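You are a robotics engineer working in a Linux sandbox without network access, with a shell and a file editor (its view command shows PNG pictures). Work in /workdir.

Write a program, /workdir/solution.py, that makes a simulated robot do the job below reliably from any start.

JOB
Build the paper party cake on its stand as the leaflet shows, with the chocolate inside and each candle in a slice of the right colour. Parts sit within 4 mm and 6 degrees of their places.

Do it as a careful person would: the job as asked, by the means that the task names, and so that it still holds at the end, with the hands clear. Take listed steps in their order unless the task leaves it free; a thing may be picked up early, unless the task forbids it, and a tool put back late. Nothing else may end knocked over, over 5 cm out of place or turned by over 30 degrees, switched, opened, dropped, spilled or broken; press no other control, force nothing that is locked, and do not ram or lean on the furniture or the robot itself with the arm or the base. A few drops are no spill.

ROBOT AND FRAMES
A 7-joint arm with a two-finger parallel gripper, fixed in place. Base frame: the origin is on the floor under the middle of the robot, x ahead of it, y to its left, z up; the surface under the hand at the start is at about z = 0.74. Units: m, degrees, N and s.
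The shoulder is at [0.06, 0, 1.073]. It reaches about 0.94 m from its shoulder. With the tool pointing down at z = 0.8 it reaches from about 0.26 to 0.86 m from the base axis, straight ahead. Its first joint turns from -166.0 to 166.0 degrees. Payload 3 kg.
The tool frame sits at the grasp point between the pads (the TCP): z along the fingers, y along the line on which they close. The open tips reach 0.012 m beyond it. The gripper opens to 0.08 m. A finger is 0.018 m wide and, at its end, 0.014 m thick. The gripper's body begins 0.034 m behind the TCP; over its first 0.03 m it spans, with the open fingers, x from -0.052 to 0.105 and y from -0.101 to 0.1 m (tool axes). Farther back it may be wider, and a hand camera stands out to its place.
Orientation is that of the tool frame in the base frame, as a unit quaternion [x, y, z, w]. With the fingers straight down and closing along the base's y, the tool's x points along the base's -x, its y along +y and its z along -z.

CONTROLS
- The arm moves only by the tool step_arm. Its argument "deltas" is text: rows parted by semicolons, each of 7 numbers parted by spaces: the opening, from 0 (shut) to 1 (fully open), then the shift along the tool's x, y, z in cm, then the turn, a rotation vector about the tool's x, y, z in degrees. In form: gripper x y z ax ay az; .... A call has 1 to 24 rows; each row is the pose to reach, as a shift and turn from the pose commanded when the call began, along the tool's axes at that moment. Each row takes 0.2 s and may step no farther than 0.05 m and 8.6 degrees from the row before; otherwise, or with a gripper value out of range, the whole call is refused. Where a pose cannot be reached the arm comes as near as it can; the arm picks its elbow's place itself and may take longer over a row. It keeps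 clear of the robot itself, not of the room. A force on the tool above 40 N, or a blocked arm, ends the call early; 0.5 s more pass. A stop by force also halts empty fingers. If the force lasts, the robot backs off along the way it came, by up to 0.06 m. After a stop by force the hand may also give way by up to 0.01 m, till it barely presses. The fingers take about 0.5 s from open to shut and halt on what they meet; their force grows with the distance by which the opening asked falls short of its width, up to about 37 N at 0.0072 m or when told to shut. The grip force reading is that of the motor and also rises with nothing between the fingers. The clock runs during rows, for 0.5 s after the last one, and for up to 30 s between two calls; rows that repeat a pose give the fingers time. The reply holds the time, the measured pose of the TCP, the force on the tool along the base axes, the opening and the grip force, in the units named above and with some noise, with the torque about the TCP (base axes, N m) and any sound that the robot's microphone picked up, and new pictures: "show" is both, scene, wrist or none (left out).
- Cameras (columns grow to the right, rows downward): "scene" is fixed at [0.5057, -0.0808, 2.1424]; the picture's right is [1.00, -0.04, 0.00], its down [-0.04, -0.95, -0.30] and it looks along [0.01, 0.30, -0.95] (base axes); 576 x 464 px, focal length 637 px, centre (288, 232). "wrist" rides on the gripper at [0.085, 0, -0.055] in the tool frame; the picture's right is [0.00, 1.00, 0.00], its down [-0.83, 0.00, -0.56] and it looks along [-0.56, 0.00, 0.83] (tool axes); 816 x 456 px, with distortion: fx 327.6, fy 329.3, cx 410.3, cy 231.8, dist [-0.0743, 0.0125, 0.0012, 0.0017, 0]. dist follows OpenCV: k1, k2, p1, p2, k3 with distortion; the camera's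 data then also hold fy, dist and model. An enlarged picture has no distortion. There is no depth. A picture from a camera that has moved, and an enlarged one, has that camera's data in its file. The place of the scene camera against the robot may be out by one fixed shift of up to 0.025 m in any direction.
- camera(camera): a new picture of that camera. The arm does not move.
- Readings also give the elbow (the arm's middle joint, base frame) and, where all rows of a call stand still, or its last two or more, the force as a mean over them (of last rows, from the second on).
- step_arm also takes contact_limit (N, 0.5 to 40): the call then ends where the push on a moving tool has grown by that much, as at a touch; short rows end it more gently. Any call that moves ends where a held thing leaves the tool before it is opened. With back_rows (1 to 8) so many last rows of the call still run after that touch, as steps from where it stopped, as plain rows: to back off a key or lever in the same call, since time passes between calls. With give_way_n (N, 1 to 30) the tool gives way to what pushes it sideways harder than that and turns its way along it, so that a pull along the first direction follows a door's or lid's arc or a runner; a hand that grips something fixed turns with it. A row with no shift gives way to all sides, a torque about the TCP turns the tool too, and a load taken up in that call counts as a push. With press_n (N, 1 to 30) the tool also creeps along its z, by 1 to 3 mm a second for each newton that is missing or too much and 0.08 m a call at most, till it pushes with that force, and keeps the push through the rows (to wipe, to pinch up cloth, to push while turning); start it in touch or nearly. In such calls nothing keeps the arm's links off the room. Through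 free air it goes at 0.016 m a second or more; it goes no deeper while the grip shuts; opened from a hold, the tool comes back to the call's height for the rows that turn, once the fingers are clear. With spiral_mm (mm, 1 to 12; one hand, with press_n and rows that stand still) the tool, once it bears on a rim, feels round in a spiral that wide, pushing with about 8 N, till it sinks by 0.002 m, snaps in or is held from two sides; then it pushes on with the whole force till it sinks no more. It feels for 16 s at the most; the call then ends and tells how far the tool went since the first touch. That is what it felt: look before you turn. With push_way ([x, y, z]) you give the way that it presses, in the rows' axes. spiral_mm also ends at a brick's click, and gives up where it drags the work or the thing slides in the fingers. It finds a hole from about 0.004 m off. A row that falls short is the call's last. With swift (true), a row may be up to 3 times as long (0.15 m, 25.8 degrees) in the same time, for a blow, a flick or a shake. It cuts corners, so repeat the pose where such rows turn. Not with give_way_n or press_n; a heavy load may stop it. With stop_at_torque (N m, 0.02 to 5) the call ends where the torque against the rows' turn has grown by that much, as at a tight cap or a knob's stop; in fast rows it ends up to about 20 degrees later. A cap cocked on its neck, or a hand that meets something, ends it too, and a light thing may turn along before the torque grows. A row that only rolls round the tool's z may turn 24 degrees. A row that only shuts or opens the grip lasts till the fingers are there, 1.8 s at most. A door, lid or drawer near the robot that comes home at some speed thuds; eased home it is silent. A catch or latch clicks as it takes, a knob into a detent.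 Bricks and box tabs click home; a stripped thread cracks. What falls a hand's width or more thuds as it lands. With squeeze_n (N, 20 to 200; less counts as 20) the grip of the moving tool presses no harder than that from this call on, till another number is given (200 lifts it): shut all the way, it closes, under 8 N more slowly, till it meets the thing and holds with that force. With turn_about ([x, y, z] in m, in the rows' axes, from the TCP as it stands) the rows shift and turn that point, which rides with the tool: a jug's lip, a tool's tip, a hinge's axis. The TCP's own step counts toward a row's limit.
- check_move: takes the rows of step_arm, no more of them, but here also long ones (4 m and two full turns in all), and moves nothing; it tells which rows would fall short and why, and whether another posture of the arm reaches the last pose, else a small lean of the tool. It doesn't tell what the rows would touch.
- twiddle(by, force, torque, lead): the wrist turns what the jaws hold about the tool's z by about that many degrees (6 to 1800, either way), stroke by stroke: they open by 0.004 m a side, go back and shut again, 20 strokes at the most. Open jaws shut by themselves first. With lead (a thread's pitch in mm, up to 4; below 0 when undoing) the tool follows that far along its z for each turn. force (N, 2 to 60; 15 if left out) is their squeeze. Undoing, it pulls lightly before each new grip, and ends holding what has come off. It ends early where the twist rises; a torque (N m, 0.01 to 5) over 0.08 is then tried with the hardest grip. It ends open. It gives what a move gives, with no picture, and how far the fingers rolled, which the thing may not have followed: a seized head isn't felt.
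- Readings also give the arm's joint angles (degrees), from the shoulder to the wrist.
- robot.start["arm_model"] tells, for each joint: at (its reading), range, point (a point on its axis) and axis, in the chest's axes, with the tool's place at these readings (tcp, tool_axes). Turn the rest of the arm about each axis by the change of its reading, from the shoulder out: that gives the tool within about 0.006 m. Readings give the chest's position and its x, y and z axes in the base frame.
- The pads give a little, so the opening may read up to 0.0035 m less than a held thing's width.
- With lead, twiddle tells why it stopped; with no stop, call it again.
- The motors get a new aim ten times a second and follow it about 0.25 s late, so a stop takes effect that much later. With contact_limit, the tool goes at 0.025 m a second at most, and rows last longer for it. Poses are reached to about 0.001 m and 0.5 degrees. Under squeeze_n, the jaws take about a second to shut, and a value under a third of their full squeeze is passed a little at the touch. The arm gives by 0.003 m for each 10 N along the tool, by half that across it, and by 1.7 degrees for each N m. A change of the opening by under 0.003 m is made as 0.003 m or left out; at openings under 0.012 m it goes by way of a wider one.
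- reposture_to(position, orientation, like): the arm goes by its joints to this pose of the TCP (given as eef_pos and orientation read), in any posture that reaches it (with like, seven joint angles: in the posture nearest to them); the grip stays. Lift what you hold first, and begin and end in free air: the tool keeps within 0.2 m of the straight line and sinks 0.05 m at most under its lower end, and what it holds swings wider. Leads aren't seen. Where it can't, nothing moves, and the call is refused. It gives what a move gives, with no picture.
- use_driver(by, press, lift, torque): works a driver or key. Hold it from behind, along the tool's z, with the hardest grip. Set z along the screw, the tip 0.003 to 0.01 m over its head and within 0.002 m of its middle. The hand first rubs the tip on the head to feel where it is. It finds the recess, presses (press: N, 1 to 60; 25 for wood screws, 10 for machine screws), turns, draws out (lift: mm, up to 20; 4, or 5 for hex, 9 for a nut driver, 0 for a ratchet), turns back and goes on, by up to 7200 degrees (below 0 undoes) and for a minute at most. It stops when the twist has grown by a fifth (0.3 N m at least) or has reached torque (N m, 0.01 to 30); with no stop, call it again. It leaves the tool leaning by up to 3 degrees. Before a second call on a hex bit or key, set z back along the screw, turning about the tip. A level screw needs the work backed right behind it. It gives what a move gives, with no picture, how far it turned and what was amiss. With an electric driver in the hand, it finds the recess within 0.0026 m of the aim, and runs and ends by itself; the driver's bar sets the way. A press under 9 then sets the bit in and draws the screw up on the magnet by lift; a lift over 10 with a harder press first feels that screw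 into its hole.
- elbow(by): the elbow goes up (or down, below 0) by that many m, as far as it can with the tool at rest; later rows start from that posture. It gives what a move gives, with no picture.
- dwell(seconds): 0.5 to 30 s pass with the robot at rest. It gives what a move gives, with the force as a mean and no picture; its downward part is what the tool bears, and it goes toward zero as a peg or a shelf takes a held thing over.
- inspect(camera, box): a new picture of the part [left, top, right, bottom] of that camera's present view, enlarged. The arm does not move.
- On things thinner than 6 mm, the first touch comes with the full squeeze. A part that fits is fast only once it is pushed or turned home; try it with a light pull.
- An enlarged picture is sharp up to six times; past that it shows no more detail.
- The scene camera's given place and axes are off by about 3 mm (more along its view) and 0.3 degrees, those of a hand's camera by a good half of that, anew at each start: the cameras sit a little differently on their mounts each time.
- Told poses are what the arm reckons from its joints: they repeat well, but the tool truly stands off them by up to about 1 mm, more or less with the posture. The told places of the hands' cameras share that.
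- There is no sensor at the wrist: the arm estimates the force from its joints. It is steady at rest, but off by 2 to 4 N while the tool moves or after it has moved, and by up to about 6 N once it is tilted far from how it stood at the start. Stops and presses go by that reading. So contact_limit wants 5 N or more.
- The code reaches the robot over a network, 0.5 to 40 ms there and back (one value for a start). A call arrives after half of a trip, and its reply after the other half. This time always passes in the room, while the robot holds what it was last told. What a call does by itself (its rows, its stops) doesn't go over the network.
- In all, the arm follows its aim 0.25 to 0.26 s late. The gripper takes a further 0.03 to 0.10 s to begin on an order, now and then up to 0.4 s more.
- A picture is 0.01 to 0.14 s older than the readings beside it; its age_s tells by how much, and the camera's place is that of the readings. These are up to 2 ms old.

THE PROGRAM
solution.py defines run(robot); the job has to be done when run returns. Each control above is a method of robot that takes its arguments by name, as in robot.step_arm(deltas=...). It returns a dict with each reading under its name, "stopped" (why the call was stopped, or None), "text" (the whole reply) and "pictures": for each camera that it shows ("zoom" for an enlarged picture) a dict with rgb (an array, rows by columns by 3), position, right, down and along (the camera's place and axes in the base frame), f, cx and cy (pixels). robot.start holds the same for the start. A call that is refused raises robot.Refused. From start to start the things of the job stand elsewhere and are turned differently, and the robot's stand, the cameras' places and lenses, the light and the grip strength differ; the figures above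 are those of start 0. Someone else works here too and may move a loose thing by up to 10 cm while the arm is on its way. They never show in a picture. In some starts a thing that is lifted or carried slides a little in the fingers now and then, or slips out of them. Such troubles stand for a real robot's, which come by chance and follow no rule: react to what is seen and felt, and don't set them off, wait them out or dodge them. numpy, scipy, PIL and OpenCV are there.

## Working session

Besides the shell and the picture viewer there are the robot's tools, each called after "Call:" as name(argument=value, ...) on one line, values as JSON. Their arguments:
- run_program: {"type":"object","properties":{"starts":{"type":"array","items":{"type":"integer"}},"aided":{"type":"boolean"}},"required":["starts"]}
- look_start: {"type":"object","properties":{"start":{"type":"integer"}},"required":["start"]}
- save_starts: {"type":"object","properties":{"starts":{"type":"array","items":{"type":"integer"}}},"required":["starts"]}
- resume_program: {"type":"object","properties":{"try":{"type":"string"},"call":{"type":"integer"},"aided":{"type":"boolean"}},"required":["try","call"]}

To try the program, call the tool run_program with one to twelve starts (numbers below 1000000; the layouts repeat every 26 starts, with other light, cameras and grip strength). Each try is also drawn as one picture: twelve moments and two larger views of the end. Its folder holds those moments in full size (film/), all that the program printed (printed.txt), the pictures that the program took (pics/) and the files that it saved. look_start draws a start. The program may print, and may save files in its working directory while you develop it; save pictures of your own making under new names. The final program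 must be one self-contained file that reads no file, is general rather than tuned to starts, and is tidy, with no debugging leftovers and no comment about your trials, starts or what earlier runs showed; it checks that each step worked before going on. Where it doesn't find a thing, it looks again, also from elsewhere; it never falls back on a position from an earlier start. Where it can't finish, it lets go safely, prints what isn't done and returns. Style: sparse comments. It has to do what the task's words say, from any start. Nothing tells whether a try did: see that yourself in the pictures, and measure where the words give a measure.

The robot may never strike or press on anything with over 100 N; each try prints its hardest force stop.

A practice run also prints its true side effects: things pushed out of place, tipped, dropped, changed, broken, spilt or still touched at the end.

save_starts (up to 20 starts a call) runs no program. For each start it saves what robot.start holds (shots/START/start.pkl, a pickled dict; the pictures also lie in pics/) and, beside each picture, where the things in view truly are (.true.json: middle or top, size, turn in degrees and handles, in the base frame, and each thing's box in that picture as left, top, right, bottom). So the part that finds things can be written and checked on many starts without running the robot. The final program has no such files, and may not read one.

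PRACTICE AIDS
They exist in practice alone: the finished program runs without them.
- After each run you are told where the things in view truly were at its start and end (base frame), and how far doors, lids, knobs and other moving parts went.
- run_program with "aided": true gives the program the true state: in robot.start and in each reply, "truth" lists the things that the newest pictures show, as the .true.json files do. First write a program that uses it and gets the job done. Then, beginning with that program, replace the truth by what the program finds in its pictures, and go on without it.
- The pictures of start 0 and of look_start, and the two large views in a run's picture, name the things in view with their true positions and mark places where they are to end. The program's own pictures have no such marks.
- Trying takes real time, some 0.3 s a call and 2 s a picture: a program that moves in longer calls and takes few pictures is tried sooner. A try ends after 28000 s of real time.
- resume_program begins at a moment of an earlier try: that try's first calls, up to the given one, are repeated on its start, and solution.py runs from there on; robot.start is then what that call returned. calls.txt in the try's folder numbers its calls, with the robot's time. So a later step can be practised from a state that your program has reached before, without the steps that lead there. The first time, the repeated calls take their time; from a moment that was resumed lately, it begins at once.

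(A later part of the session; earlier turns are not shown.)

Call:
run_program(starts=[112,113,114,115,116,117,118,119,120,121,122,123])

```text
start 112: the program ran to its end; ended at 604 s after 471 calls; force stops 0; side effects: none; picture: runs/035_start112/film.png
truly, at the start (base frame, m): cake slice box middle [0.487, 0.586, 0.768], turned -45.0 degrees; paper candle middle [0.693, 0.375, 0.782], turned -45.0 degrees; cake slice box middle [0.363, 0.59, 0.768], turned -45.0 degrees; paper candle middle [0.725, 0.343, 0.782], turned -45.0 degrees; cake slice box middle [0.286, 0.729, 0.768], turned 168.0 degrees; paper candle middle [0.686, 0.304, 0.782], turned -45.0 degrees; cake slice box middle [0.406, 0.33, 0.768], turned 148.0 degrees; paper candle middle [0.757, 0.311, 0.782], turned -45.0 degrees; cake slice box middle [0.298, 0.506, 0.768], turned -78.0 degrees; paper candle middle [0.654, 0.336, 0.782], turned -45.0 degrees; cake slice box middle [0.423, 0.65, 0.768], turned -45.0 degrees; paper candle middle [0.718, 0.272, 0.782], turned -45.0 degrees; round tier box middle [0.551, 0.228, 0.771], turned -119.0 degrees; foil-wrapped chocolate middle [0.853, 0.25, 0.758], turned 133.0 degrees; round tier lid middle [0.711, 0.051, 0.761], turned 78.0 degrees; small top tier middle [0.817, 0.293, 0.761], turned 67.0 degrees
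truly, at the end (base frame, m): cake slice box middle [0.538, 0.488, 0.804], turned -165.0 degrees; paper candle middle [0.693, 0.375, 0.782], turned -45.0 degrees; cake slice box middle [0.502, 0.452, 0.804], turned -105.0 degrees; paper candle middle [0.725, 0.343, 0.782], turned -45.0 degrees; cake slice box middle [0.601, 0.425, 0.804], turned 75.0 degrees; paper candle middle [0.686, 0.304, 0.782], turned -45.0 degrees; cake slice box middle [0.587, 0.474, 0.804], turned 135.0 degrees; paper candle middle [0.757, 0.311, 0.782], turned -45.0 degrees; cake slice box middle [0.516, 0.403, 0.804], turned -45.0 degrees; paper candle middle [0.654, 0.336, 0.782], turned -45.0 degrees; cake slice box middle [0.564, 0.39, 0.804], turned 15.0 degrees; paper candle middle [0.718, 0.272, 0.782], turned -45.0 degrees; round tier box middle [0.55, 0.441, 0.835], turned -101.0 degrees; round tier lid middle [0.55, 0.441, 0.863], turned 113.0 degrees; small top tier middle [0.55, 0.441, 0.878], turned -35.0 degrees; star topper middle [0.324, 0.4, 0.761], turned -110.0 degrees
[285] Trying again: the gold star did not go home.
[292] Trying again: the gold star did not go home.
[305] Trying again: the gold star did not go home.
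[350] Trying again: the gold star was not found.
[391] Trying again: the gold star was not found.
[431] Trying again: the gold star was not found.
[471] Trying again: the gold star was not found.
[471] Stopped: the gold star was not found.
calls 471 cpu 81 clock 604.2

start 113: the program ran to its end; ended at 615 s after 464 calls; force stops 0; side effects: none; picture: runs/035_start113/film.png
truly, at the start (base frame, m): cake slice box middle [0.479, 0.63, 0.764], turned 132.0 degrees; paper candle middle [0.622, 0.375, 0.782], turned -45.0 degrees; cake slice box middle [0.273, 0.381, 0.768], turned -126.0 degrees; paper candle middle [0.654, 0.343, 0.782], turned -45.0 degrees; cake slice box middle [0.168, 0.652, 0.768], turned 64.0 degrees; paper candle middle [0.615, 0.304, 0.782], turned -45.0 degrees; cake slice box middle [0.365, 0.307, 0.768], turned 31.0 degrees; paper candle middle [0.686, 0.311, 0.782], turned -45.0 degrees; cake slice box middle [0.189, 0.481, 0.768], turned 24.0 degrees; paper candle middle [0.583, 0.336, 0.782], turned -45.0 degrees; cake slice box middle [0.397, 0.684, 0.768], turned -21.0 degrees; paper candle middle [0.647, 0.272, 0.782], turned -45.0 degrees; round tier box middle [0.484, 0.238, 0.771], turned -126.0 degrees; foil-wrapped chocolate middle [0.742, 0.255, 0.758], turned -45.0 degrees; round tier lid middle [0.617, 0.192, 0.761], turned 76.0 degrees; small top tier middle [0.75, 0.192, 0.761], turned -133.0 degrees
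truly, at the end (base frame, m): cake slice box middle [0.468, 0.487, 0.804], turned -164.0 degrees; paper candle middle [0.467, 0.491, 0.842], turned -33.0 degrees; cake slice box middle [0.516, 0.475, 0.804], turned 135.0 degrees; paper candle middle [0.427, 0.452, 0.842], turned 142.0 degrees; cake slice box middle [0.529, 0.426, 0.804], turned 75.0 degrees; paper candle middle [0.533, 0.425, 0.842], turned -174.0 degrees; cake slice box middle [0.494, 0.39, 0.804], turned 15.0 degrees; paper candle middle [0.495, 0.387, 0.842], turned -162.0 degrees; cake slice box middle [0.445, 0.402, 0.804], turned -45.0 degrees; paper candle middle [0.442, 0.399, 0.842], turned -86.0 degrees; cake slice box middle [0.431, 0.451, 0.804], turned -105.0 degrees; paper candle middle [0.518, 0.477, 0.842], turned 69.0 degrees; round tier box middle [0.48, 0.439, 0.835], turned -56.0 degrees; round tier lid middle [0.48, 0.439, 0.863], turned 108.0 degrees; small top tier middle [0.48, 0.439, 0.878], turned 6.0 degrees; star topper middle [0.48, 0.44, 0.909], turned -44.0 degrees
[421] Trying again: the yellow candle did not go home.
[427] Trying again: the yellow candle is not seen in the fingers.
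[433] Trying again: the yellow candle is not seen in the fingers.
calls 464 cpu 45 clock 614.9

start 114: the program ran to its end; ended at 529 s after 411 calls; force stops 0; side effects: none; picture: runs/035_start114/film.png
truly, at the start (base frame, m): cake slice box middle [0.408, 0.231, 0.768], turned -51.0 degrees; paper candle middle [0.693, 0.233, 0.782], turned -45.0 degrees; cake slice box middle [0.333, 0.475, 0.768], turned -146.0 degrees; paper candle middle [0.725, 0.202, 0.782], turned -45.0 degrees; cake slice box middle [0.333, 0.596, 0.768], turned 136.0 degrees; paper candle middle [0.686, 0.163, 0.782], turned -45.0 degrees; cake slice box middle [0.448, 0.147, 0.768], turned -132.0 degrees; paper candle middle [0.757, 0.17, 0.782], turned -45.0 degrees; cake slice box middle [0.301, 0.309, 0.768], turned -87.0 degrees; paper candle middle [0.654, 0.194, 0.782], turned -45.0 degrees; cake slice box middle [0.423, 0.508, 0.768], turned -45.0 degrees; paper candle middle [0.718, 0.131, 0.782], turned -45.0 degrees; round tier box middle [0.742, 0.291, 0.767], turned 63.0 degrees; foil-wrapped chocolate middle [0.85, 0.116, 0.758], turned -145.0 degrees; round tier lid middle [0.635, 0.023, 0.761], turned 152.0 degrees; small top tier middle [0.77, -0.088, 0.752], turned -140.0 degrees
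truly, at the end (base frame, m): cake slice box middle [0.515, 0.261, 0.804], turned -45.0 degrees; paper candle middle [0.605, 0.283, 0.842], turned -51.0 degrees; cake slice box middle [0.587, 0.333, 0.804], turned 135.0 degrees; paper candle middle [0.5, 0.311, 0.842], turned 22.0 degrees; cake slice box middle [0.602, 0.284, 0.804], turned 75.0 degrees; paper candle middle [0.538, 0.349, 0.842], turned 17.0 degrees; cake slice box middle [0.565, 0.248, 0.804], turned 15.0 degrees; paper candle middle [0.565, 0.244, 0.842], turned -27.0 degrees; cake slice box middle [0.539, 0.346, 0.804], turned -165.0 degrees; paper candle middle [0.512, 0.258, 0.842], turned -69.0 degrees; cake slice box middle [0.503, 0.31, 0.804], turned -105.0 degrees; paper candle middle [0.59, 0.336, 0.842], turned 81.0 degrees; round tier box middle [0.553, 0.297, 0.835], turned 110.0 degrees; round tier lid middle [0.553, 0.297, 0.863], turned -179.0 degrees; small top tier middle [0.552, 0.297, 0.878], turned -46.0 degrees; star topper middle [0.552, 0.297, 0.909], turned -45.0 degrees
calls 411 cpu 43 clock 528.7

start 115: the program ran to its end; ended at 560 s after 430 calls; force stops 0; side effects: none; picture: runs/035_start115/film.png
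truly, at the start (base frame, m): cake slice box middle [0.45, 0.297, 0.768], turned -61.0 degrees; paper candle middle [0.764, 0.304, 0.782], turned -45.0 degrees; cake slice box middle [0.472, 0.559, 0.768], turned -148.0 degrees; paper candle middle [0.795, 0.272, 0.782], turned -45.0 degrees; cake slice box middle [0.368, 0.637, 0.768], turned 75.0 degrees; paper candle middle [0.757, 0.233, 0.782], turned -45.0 degrees; cake slice box middle [0.382, 0.372, 0.768], turned 51.0 degrees; paper candle middle [0.827, 0.24, 0.782], turned -45.0 degrees; cake slice box middle [0.351, 0.497, 0.768], turned 80.0 degrees; paper candle middle [0.725, 0.265, 0.782], turned -45.0 degrees; cake slice box middle [0.535, 0.637, 0.766], turned 46.0 degrees; paper candle middle [0.788, 0.202, 0.782], turned -45.0 degrees; round tier box middle [0.552, 0.217, 0.771], turned -140.0 degrees; foil-wrapped chocolate middle [0.884, 0.184, 0.758], turned -45.0 degrees; round tier lid middle [0.651, 0.074, 0.761], turned -20.0 degrees; small top tier middle [0.926, 0.147, 0.761], turned 37.0 degrees
truly, at the end (base frame, m): cake slice box middle [0.61, 0.416, 0.804], turned -165.0 degrees; paper candle middle [0.675, 0.354, 0.842], turned 34.0 degrees; cake slice box middle [0.574, 0.381, 0.804], turned -105.0 degrees; paper candle middle [0.661, 0.407, 0.842], turned 94.0 degrees; cake slice box middle [0.671, 0.355, 0.804], turned 75.0 degrees; paper candle middle [0.609, 0.419, 0.842], turned 17.0 degrees; cake slice box middle [0.658, 0.404, 0.804], turned 135.0 degrees; paper candle middle [0.637, 0.315, 0.842], turned -21.0 degrees; cake slice box middle [0.587, 0.332, 0.804], turned -45.0 degrees; paper candle middle [0.584, 0.329, 0.842], turned -87.0 degrees; cake slice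 box middle [0.636, 0.319, 0.804], turned 15.0 degrees; paper candle middle [0.57, 0.382, 0.842], turned 15.0 degrees; round tier box middle [0.623, 0.368, 0.835], turned -115.0 degrees; round tier lid middle [0.623, 0.368, 0.863], turned 3.0 degrees; small top tier middle [0.623, 0.367, 0.878], turned -54.0 degrees; star topper middle [0.623, 0.367, 0.909], turned -45.0 degrees
calls 430 cpu 49 clock 560.3

start 116: the program ran to its end; ended at 543 s after 420 calls; force stops 0; side effects: none; picture: runs/035_start116/film.png
truly, at the start (base frame, m): cake slice box middle [0.487, 0.515, 0.768], turned -45.0 degrees; paper candle middle [0.693, 0.304, 0.782], turned -45.0 degrees; cake slice box middle [0.3, 0.49, 0.768], turned 148.0 degrees; paper candle middle [0.725, 0.272, 0.782], turned -45.0 degrees; cake slice box middle [0.377, 0.72, 0.766], turned -12.0 degrees; paper candle middle [0.686, 0.233, 0.782], turned -45.0 degrees; cake slice box middle [0.427, 0.455, 0.768], turned -45.0 degrees; paper candle middle [0.757, 0.24, 0.782], turned -45.0 degrees; cake slice box middle [0.407, 0.265, 0.768], turned 20.0 degrees; paper candle middle [0.654, 0.265, 0.782], turned -45.0 degrees; cake slice box middle [0.423, 0.579, 0.768], turned -45.0 degrees; paper candle middle [0.718, 0.202, 0.782], turned -45.0 degrees; round tier box middle [0.762, 0.315, 0.771], turned -78.0 degrees; foil-wrapped chocolate middle [0.782, 0.201, 0.758], turned 51.0 degrees; round tier lid middle [0.725, 0.083, 0.761], turned -89.0 degrees; small top tier middle [0.684, 0.001, 0.761], turned 174.0 degrees
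truly, at the end (base frame, m): cake slice box middle [0.539, 0.416, 0.804], turned -165.0 degrees; paper candle middle [0.604, 0.355, 0.842], turned -100.0 degrees; cake slice box middle [0.588, 0.404, 0.804], turned 135.0 degrees; paper candle middle [0.499, 0.382, 0.842], turned 14.0 degrees; cake slice box middle [0.516, 0.331, 0.804], turned -45.0 degrees; paper candle middle [0.539, 0.42, 0.842], turned 17.0 degrees; cake slice box middle [0.565, 0.319, 0.804], turned 14.0 degrees; paper candle middle [0.566, 0.315, 0.842], turned -27.0 degrees; cake slice box middle [0.6, 0.355, 0.804], turned 75.0 degrees; paper candle middle [0.513, 0.328, 0.842], turned -75.0 degrees; cake slice box middle [0.503, 0.381, 0.804], turned -105.0 degrees; paper candle middle [0.591, 0.407, 0.842], turned 70.0 degrees; round tier box middle [0.552, 0.368, 0.835], turned -57.0 degrees; round tier lid middle [0.552, 0.368, 0.863], turned 91.0 degrees; small top tier middle [0.552, 0.368, 0.878], turned -150.0 degrees; star topper middle [0.552, 0.368, 0.909], turned -44.0 degrees
calls 420 cpu 41 clock 542.6

start 117: the program ran to its end; ended at 799 s after 375 calls; force stops 0; side effects: none; picture: runs/035_start117/film.png
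truly, at the start (base frame, m): cake slice box middle [0.487, 0.515, 0.768], turned -45.0 degrees; paper candle middle [0.693, 0.304, 0.782], turned -45.0 degrees; cake slice box middle [0.363, 0.519, 0.768], turned -45.0 degrees; paper candle middle [0.725, 0.272, 0.782], turned -45.0 degrees; cake slice box middle [0.344, 0.7, 0.768], turned -48.0 degrees; paper candle middle [0.686, 0.233, 0.782], turned -45.0 degrees; cake slice box middle [0.427, 0.455, 0.768], turned -45.0 degrees; paper candle middle [0.757, 0.24, 0.782], turned -45.0 degrees; cake slice box middle [0.334, 0.456, 0.768], turned 133.0 degrees; paper candle middle [0.654, 0.265, 0.782], turned -45.0 degrees; cake slice box middle [0.423, 0.579, 0.768], turned -45.0 degrees; paper candle middle [0.718, 0.202, 0.782], turned -45.0 degrees; round tier box middle [0.346, 0.337, 0.771], turned -33.0 degrees; foil-wrapped chocolate middle [0.775, 0.214, 0.758], turned 134.0 degrees; round tier lid middle [0.724, 0.054, 0.761], turned 136.0 degrees; small top tier middle [0.577, 0.076, 0.761], turned -145.0 degrees
truly, at the end (base frame, m): cake slice box middle [0.538, 0.417, 0.804], turned -165.0 degrees; paper candle middle [0.693, 0.304, 0.782], turned -45.0 degrees; cake slice box middle [0.363, 0.519, 0.768], turned -45.0 degrees; paper candle middle [0.725, 0.272, 0.782], turned -45.0 degrees; cake slice box middle [0.425, 0.588, 0.806], turned -93.0 degrees; paper candle middle [0.686, 0.233, 0.782], turned -45.0 degrees; cake slice box middle [0.427, 0.455, 0.768], turned -45.0 degrees; paper candle middle [0.757, 0.24, 0.782], turned -45.0 degrees; cake slice box middle [0.6, 0.355, 0.804], turned 75.0 degrees; paper candle middle [0.654, 0.265, 0.782], turned -45.0 degrees; cake slice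 box middle [0.423, 0.579, 0.768], turned -45.0 degrees; paper candle middle [0.718, 0.202, 0.782], turned -45.0 degrees; round tier box middle [0.346, 0.337, 0.771], turned -33.0 degrees; foil-wrapped chocolate middle [0.775, 0.214, 0.758], turned 134.0 degrees; round tier lid middle [0.724, 0.054, 0.761], turned 136.0 degrees; small top tier middle [0.577, 0.076, 0.761], turned -145.0 degrees
[52] Trying again: the part slipped out of the fingers.
[135] Trying again: the pink slice was not found.
[174] Trying again: the pink slice was not found.
[214] Trying again: the pink slice was not found.
[254] Trying again: the pink slice was not found.
[294] Trying again: the pink slice was not found.
[335] Trying again: the pink slice was not found.
[375] Trying again: the pink slice was not found.
[375] Stopped: the pink slice was not found.
calls 375 cpu 377 clock 798.9

start 118: the program ran to its end; ended at 608 s after 433 calls; force stops 0; side effects: none; picture: runs/035_start118/film.png
truly, at the start (base frame, m): cake slice box middle [0.487, 0.515, 0.768], turned -45.0 degrees; paper candle middle [0.693, 0.304, 0.782], turned -45.0 degrees; cake slice box middle [0.363, 0.519, 0.768], turned -45.0 degrees; paper candle middle [0.725, 0.272, 0.782], turned -45.0 degrees; cake slice box middle [0.287, 0.653, 0.768], turned -33.0 degrees; paper candle middle [0.686, 0.233, 0.782], turned -45.0 degrees; cake slice box middle [0.351, 0.317, 0.768], turned 41.0 degrees; paper candle middle [0.757, 0.24, 0.782], turned -45.0 degrees; cake slice box middle [0.27, 0.484, 0.768], turned -148.0 degrees; paper candle middle [0.654, 0.265, 0.782], turned -45.0 degrees; cake slice box middle [0.423, 0.579, 0.768], turned -45.0 degrees; paper candle middle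 [0.718, 0.202, 0.782], turned -45.0 degrees; round tier box middle [0.491, 0.17, 0.771], turned 177.0 degrees; foil-wrapped chocolate middle [0.794, 0.211, 0.758], turned 122.0 degrees; round tier lid middle [0.677, 0.172, 0.761], turned -49.0 degrees; small top tier middle [0.826, 0.107, 0.761], turned -121.0 degrees
truly, at the end (base frame, m): cake slice box middle [0.515, 0.331, 0.804], turned -45.0 degrees; paper candle middle [0.537, 0.42, 0.842], turned 6.0 degrees; cake slice box middle [0.564, 0.32, 0.804], turned 15.0 degrees; paper candle middle [0.565, 0.316, 0.842], turned -161.0 degrees; cake slice box middle [0.538, 0.416, 0.804], turned -165.0 degrees; paper candle middle [0.603, 0.354, 0.842], turned -176.0 degrees; cake slice box middle [0.588, 0.404, 0.804], turned 135.0 degrees; paper candle middle [0.498, 0.381, 0.842], turned 16.0 degrees; cake slice box middle [0.599, 0.355, 0.804], turned 75.0 degrees; paper candle middle [0.512, 0.329, 0.842], turned -82.0 degrees; cake slice box middle [0.502, 0.381, 0.804], turned -105.0 degrees; paper candle middle [0.591, 0.407, 0.842], turned 86.0 degrees; round tier box middle [0.551, 0.368, 0.835], turned -116.0 degrees; round tier lid middle [0.551, 0.368, 0.863], turned -167.0 degrees; small top tier middle [0.551, 0.368, 0.878], turned 25.0 degrees; star topper middle [0.551, 0.368, 0.909], turned -45.0 degrees
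[169] Trying again: the teal round tier box is not where it was.
[422] The gold star has been disturbed.
calls 433 cpu 44 clock 608.3

start 119: the program ran to its end; ended at 576 s after 445 calls; force stops 0; side effects: none; picture: runs/035_start119/film.png
truly, at the start (base frame, m): cake slice box middle [0.431, 0.579, 0.768], turned -71.0 degrees; paper candle middle [0.728, 0.339, 0.782], turned -45.0 degrees; cake slice box middle [0.262, 0.465, 0.768], turned -42.0 degrees; paper candle middle [0.76, 0.308, 0.782], turned -45.0 degrees; cake slice box middle [0.299, 0.638, 0.768], turned 125.0 degrees; paper candle middle [0.721, 0.269, 0.782], turned -45.0 degrees; cake slice box middle [0.489, 0.232, 0.768], turned -111.0 degrees; paper candle middle [0.792, 0.276, 0.782], turned -45.0 degrees; cake slice box middle [0.356, 0.396, 0.768], turned -144.0 degrees; paper candle middle [0.689, 0.301, 0.782], turned -45.0 degrees; cake slice box middle [0.578, 0.609, 0.764], turned -42.0 degrees; paper candle middle [0.753, 0.237, 0.782], turned -45.0 degrees; round tier box middle [0.662, 0.212, 0.771], turned -9.0 degrees; foil-wrapped chocolate middle [0.81, 0.243, 0.758], turned -132.0 degrees; round tier lid middle [0.628, 0.099, 0.761], turned 148.0 degrees; small top tier middle [0.7, 0.047, 0.761], turned -166.0 degrees
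truly, at the end (base frame, m): cake slice box middle [0.574, 0.452, 0.804], turned -165.0 degrees; paper candle middle [0.639, 0.389, 0.842], turned -7.0 degrees; cake slice box middle [0.624, 0.439, 0.804], turned 135.0 degrees; paper candle middle [0.626, 0.442, 0.842], turned -135.0 degrees; cake slice box middle [0.635, 0.39, 0.804], turned 75.0 degrees; paper candle middle [0.573, 0.456, 0.842], turned 17.0 degrees; cake slice box middle [0.538, 0.416, 0.804], turned -105.0 degrees; paper candle middle [0.602, 0.351, 0.842], turned -21.0 degrees; cake slice box middle [0.551, 0.367, 0.804], turned -45.0 degrees; paper candle middle [0.548, 0.365, 0.842], turned -87.0 degrees; cake slice box middle [0.601, 0.354, 0.804], turned 15.0 degrees; paper candle middle [0.534, 0.417, 0.842], turned 14.0 degrees; round tier box middle [0.587, 0.403, 0.835], turned 7.0 degrees; round tier lid middle [0.587, 0.403, 0.863], turned 172.0 degrees; small top tier middle [0.587, 0.403, 0.878], turned -137.0 degrees; star topper middle [0.587, 0.403, 0.909], turned -45.0 degrees
[155] Trying again: the brown slice is not where it was.
[235] Trying again: something is in the way at the gold chocolate.
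calls 445 cpu 41 clock 575.6

start 120: the program ran to its end; ended at 540 s after 411 calls; force stops 0; side effects: none; picture: runs/035_start120/film.png
truly, at the start (base frame, m): cake slice box middle [0.515, 0.237, 0.768], turned 24.0 degrees; paper candle middle [0.764, 0.304, 0.782], turned -45.0 degrees; cake slice box middle [0.402, 0.526, 0.768], turned -111.0 degrees; paper candle middle [0.795, 0.272, 0.782], turned -45.0 degrees; cake slice box middle [0.442, 0.652, 0.768], turned -39.0 degrees; paper candle middle [0.757, 0.233, 0.782], turned -45.0 degrees; cake slice box middle [0.422, 0.294, 0.768], turned -145.0 degrees; paper candle middle [0.827, 0.24, 0.782], turned -45.0 degrees; cake slice box middle [0.334, 0.413, 0.768], turned -62.0 degrees; paper candle middle [0.725, 0.265, 0.782], turned -45.0 degrees; cake slice box middle [0.494, 0.579, 0.768], turned -45.0 degrees; paper candle middle [0.788, 0.202, 0.782], turned -45.0 degrees; round tier box middle [0.572, 0.151, 0.771], turned -146.0 degrees; foil-wrapped chocolate middle [0.884, 0.184, 0.758], turned -45.0 degrees; round tier lid middle [0.675, 0.089, 0.761], turned 155.0 degrees; small top tier middle [0.857, 0.064, 0.761], turned -22.0 degrees
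truly, at the end (base frame, m): cake slice box middle [0.671, 0.355, 0.804], turned 75.0 degrees; paper candle middle [0.674, 0.354, 0.842], turned -39.0 degrees; cake slice box middle [0.658, 0.403, 0.804], turned 135.0 degrees; paper candle middle [0.661, 0.406, 0.842], turned 89.0 degrees; cake slice box middle [0.586, 0.331, 0.804], turned -45.0 degrees; paper candle middle [0.608, 0.419, 0.842], turned 16.0 degrees; cake slice box middle [0.635, 0.318, 0.804], turned 15.0 degrees; paper candle middle [0.636, 0.314, 0.842], turned -21.0 degrees; cake slice box middle [0.61, 0.415, 0.804], turned -165.0 degrees; paper candle middle [0.583, 0.329, 0.842], turned -87.0 degrees; cake slice box middle [0.573, 0.38, 0.804], turned -105.0 degrees; paper candle middle [0.57, 0.381, 0.842], turned 15.0 degrees; round tier box middle [0.623, 0.368, 0.835], turned -117.0 degrees; round tier lid middle [0.623, 0.367, 0.863], turned 179.0 degrees; small top tier middle [0.623, 0.367, 0.878], turned -105.0 degrees; star topper middle [0.623, 0.367, 0.909], turned -46.0 degrees
calls 411 cpu 41 clock 539.6

start 121: the program ran to its end; ended at 580 s after 433 calls; force stops 0; side effects: none; picture: runs/035_start121/film.png
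truly, at the start (base frame, m): cake slice box middle [0.522, 0.48, 0.768], turned -45.0 degrees; paper candle middle [0.728, 0.269, 0.782], turned -45.0 degrees; cake slice box middle [0.371, 0.274, 0.768], turned 175.0 degrees; paper candle middle [0.76, 0.237, 0.782], turned -45.0 degrees; cake slice box middle [0.277, 0.445, 0.768], turned -177.0 degrees; paper candle middle [0.721, 0.198, 0.782], turned -45.0 degrees; cake slice box middle [0.494, 0.162, 0.768], turned 115.0 degrees; paper candle middle [0.792, 0.205, 0.782], turned -45.0 degrees; cake slice box middle [0.506, 0.623, 0.763], turned 49.0 degrees; paper candle middle [0.689, 0.23, 0.782], turned -45.0 degrees; cake slice box middle [0.459, 0.544, 0.768], turned -45.0 degrees; paper candle middle [0.753, 0.166, 0.782], turned -45.0 degrees; round tier box middle [0.617, 0.109, 0.771], turned 73.0 degrees; foil-wrapped chocolate middle [0.849, 0.148, 0.758], turned -45.0 degrees; round tier lid middle [0.692, -0.009, 0.761], turned 109.0 degrees; small top tier middle [0.722, 0.121, 0.761], turned 116.0 degrees
truly, at the end (base frame, m): cake slice box middle [0.574, 0.382, 0.804], turned -165.0 degrees; paper candle middle [0.573, 0.386, 0.842], turned 108.0 degrees; cake slice box middle [0.623, 0.368, 0.804], turned 135.0 degrees; paper candle middle [0.535, 0.346, 0.842], turned 14.0 degrees; cake slice box middle [0.551, 0.297, 0.804], turned -45.0 degrees; paper candle middle [0.638, 0.319, 0.842], turned -176.0 degrees; cake slice box middle [0.6, 0.283, 0.804], turned 15.0 degrees; paper candle middle [0.601, 0.279, 0.842], turned -21.0 degrees; cake slice box middle [0.635, 0.32, 0.804], turned 75.0 degrees; paper candle middle [0.549, 0.294, 0.842], turned -69.0 degrees; cake slice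 box middle [0.538, 0.346, 0.804], turned -105.0 degrees; paper candle middle [0.626, 0.371, 0.842], turned 75.0 degrees; round tier box middle [0.587, 0.333, 0.835], turned 91.0 degrees; round tier lid middle [0.587, 0.333, 0.863], turned 138.0 degrees; small top tier middle [0.586, 0.333, 0.878], turned 4.0 degrees; star topper middle [0.586, 0.333, 0.909], turned -45.0 degrees
[253] Trying again: the part slipped out of the fingers.
calls 433 cpu 40 clock 580.3

start 122: the program ran to its end; ended at 585 s after 433 calls; force stops 0; side effects: none; picture: runs/035_start122/film.png
truly, at the start (base frame, m): cake slice box middle [0.452, 0.621, 0.768], turned -45.0 degrees; paper candle middle [0.658, 0.41, 0.782], turned -45.0 degrees; cake slice box middle [0.328, 0.625, 0.768], turned -45.0 degrees; paper candle middle [0.689, 0.378, 0.782], turned -45.0 degrees; cake slice box middle [0.195, 0.688, 0.768], turned 1.0 degrees; paper candle middle [0.651, 0.339, 0.782], turned -45.0 degrees; cake slice box middle [0.392, 0.561, 0.768], turned -45.0 degrees; paper candle middle [0.721, 0.346, 0.782], turned -45.0 degrees; cake slice box middle [0.223, 0.491, 0.768], turned 102.0 degrees; paper candle middle [0.619, 0.371, 0.782], turned -45.0 degrees; cake slice box middle [0.388, 0.685, 0.768], turned -45.0 degrees; paper candle middle [0.682, 0.308, 0.782], turned -45.0 degrees; round tier box middle [0.339, 0.385, 0.771], turned -18.0 degrees; foil-wrapped chocolate middle [0.83, 0.284, 0.758], turned -153.0 degrees; round tier lid middle [0.631, 0.122, 0.761], turned -105.0 degrees; small top tier middle [0.654, 0.251, 0.761], turned 84.0 degrees
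truly, at the end (base frame, m): cake slice box middle [0.481, 0.438, 0.804], turned -45.0 degrees; paper candle middle [0.658, 0.41, 0.782], turned -45.0 degrees; cake slice box middle [0.468, 0.487, 0.804], turned -105.0 degrees; paper candle middle [0.689, 0.378, 0.782], turned -45.0 degrees; cake slice box middle [0.503, 0.524, 0.804], turned -165.0 degrees; paper candle middle [0.651, 0.339, 0.782], turned -45.0 degrees; cake slice box middle [0.553, 0.509, 0.804], turned 135.0 degrees; paper candle middle [0.721, 0.346, 0.782], turned -45.0 degrees; cake slice box middle [0.566, 0.461, 0.804], turned 75.0 degrees; paper candle middle [0.619, 0.371, 0.782], turned -45.0 degrees; cake slice box middle [0.529, 0.425, 0.804], turned 15.0 degrees; paper candle middle [0.682, 0.308, 0.782], turned -45.0 degrees; round tier box middle [0.517, 0.474, 0.835], turned 22.0 degrees; round tier lid middle [0.517, 0.473, 0.863], turned -76.0 degrees; small top tier middle [0.517, 0.473, 0.878], turned -36.0 degrees; star topper middle [0.605, 0.582, 0.759], turned -32.0 degrees
[322] Trying again: the gold star sits badly.
[331] Trying again: something is in the way at the gold star.
[334] Trying again: the gold star is not where it was.
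[352] Trying again: the part slipped out of the fingers.
[361] Trying again: no way to take the gold star.
[396] Trying again: no way to take the gold star.
[433] Trying again: no way to take the gold star.
[433] Stopped: no way to take the gold star.
calls 433 cpu 66 clock 584.9

start 123: the program ran to its end; ended at 583 s after 446 calls; force stops 0; side effects: none; picture: runs/035_start123/film.png
truly, at the start (base frame, m): cake slice box middle [0.522, 0.621, 0.768], turned -45.0 degrees; paper candle middle [0.728, 0.41, 0.782], turned -45.0 degrees; cake slice box middle [0.48, 0.775, 0.764], turned -75.0 degrees; paper candle middle [0.76, 0.378, 0.782], turned -45.0 degrees; cake slice box middle [0.312, 0.677, 0.768], turned -114.0 degrees; paper candle middle [0.721, 0.339, 0.782], turned -45.0 degrees; cake slice box middle [0.462, 0.561, 0.768], turned -45.0 degrees; paper candle middle [0.792, 0.346, 0.782], turned -45.0 degrees; cake slice box middle [0.354, 0.574, 0.768], turned -148.0 degrees; paper candle middle [0.689, 0.371, 0.782], turned -45.0 degrees; cake slice box middle [0.384, 0.419, 0.768], turned 22.0 degrees; paper candle middle [0.753, 0.308, 0.782], turned -45.0 degrees; round tier box middle [0.6, 0.275, 0.771], turned 156.0 degrees; foil-wrapped chocolate middle [0.872, 0.288, 0.758], turned 115.0 degrees; round tier lid middle [0.666, 0.197, 0.761], turned 65.0 degrees; small top tier middle [0.893, 0.16, 0.752], turned 43.0 degrees
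truly, at the end (base frame, m): cake slice box middle [0.574, 0.523, 0.804], turned -165.0 degrees; paper candle middle [0.639, 0.46, 0.842], turned 152.0 degrees; cake slice box middle [0.6, 0.425, 0.804], turned 15.0 degrees; paper candle middle [0.626, 0.512, 0.842], turned -104.0 degrees; cake slice box middle [0.552, 0.438, 0.804], turned -45.0 degrees; paper candle middle [0.573, 0.526, 0.842], turned 17.0 degrees; cake slice box middle [0.538, 0.487, 0.804], turned -105.0 degrees; paper candle middle [0.601, 0.421, 0.842], turned -21.0 degrees; cake slice box middle [0.636, 0.461, 0.804], turned 75.0 degrees; paper candle middle [0.549, 0.435, 0.842], turned -87.0 degrees; cake slice box middle [0.623, 0.509, 0.804], turned 134.0 degrees; paper candle middle [0.535, 0.488, 0.842], turned 5.0 degrees; round tier box middle [0.587, 0.474, 0.835], turned 169.0 degrees; round tier lid middle [0.587, 0.474, 0.863], turned 80.0 degrees; small top tier middle [0.587, 0.474, 0.878], turned 127.0 degrees; star topper middle [0.587, 0.475, 0.909], turned -45.0 degrees
[247] Trying again: the white lid is not where it was.
calls 446 cpu 41 clock 583.4
```

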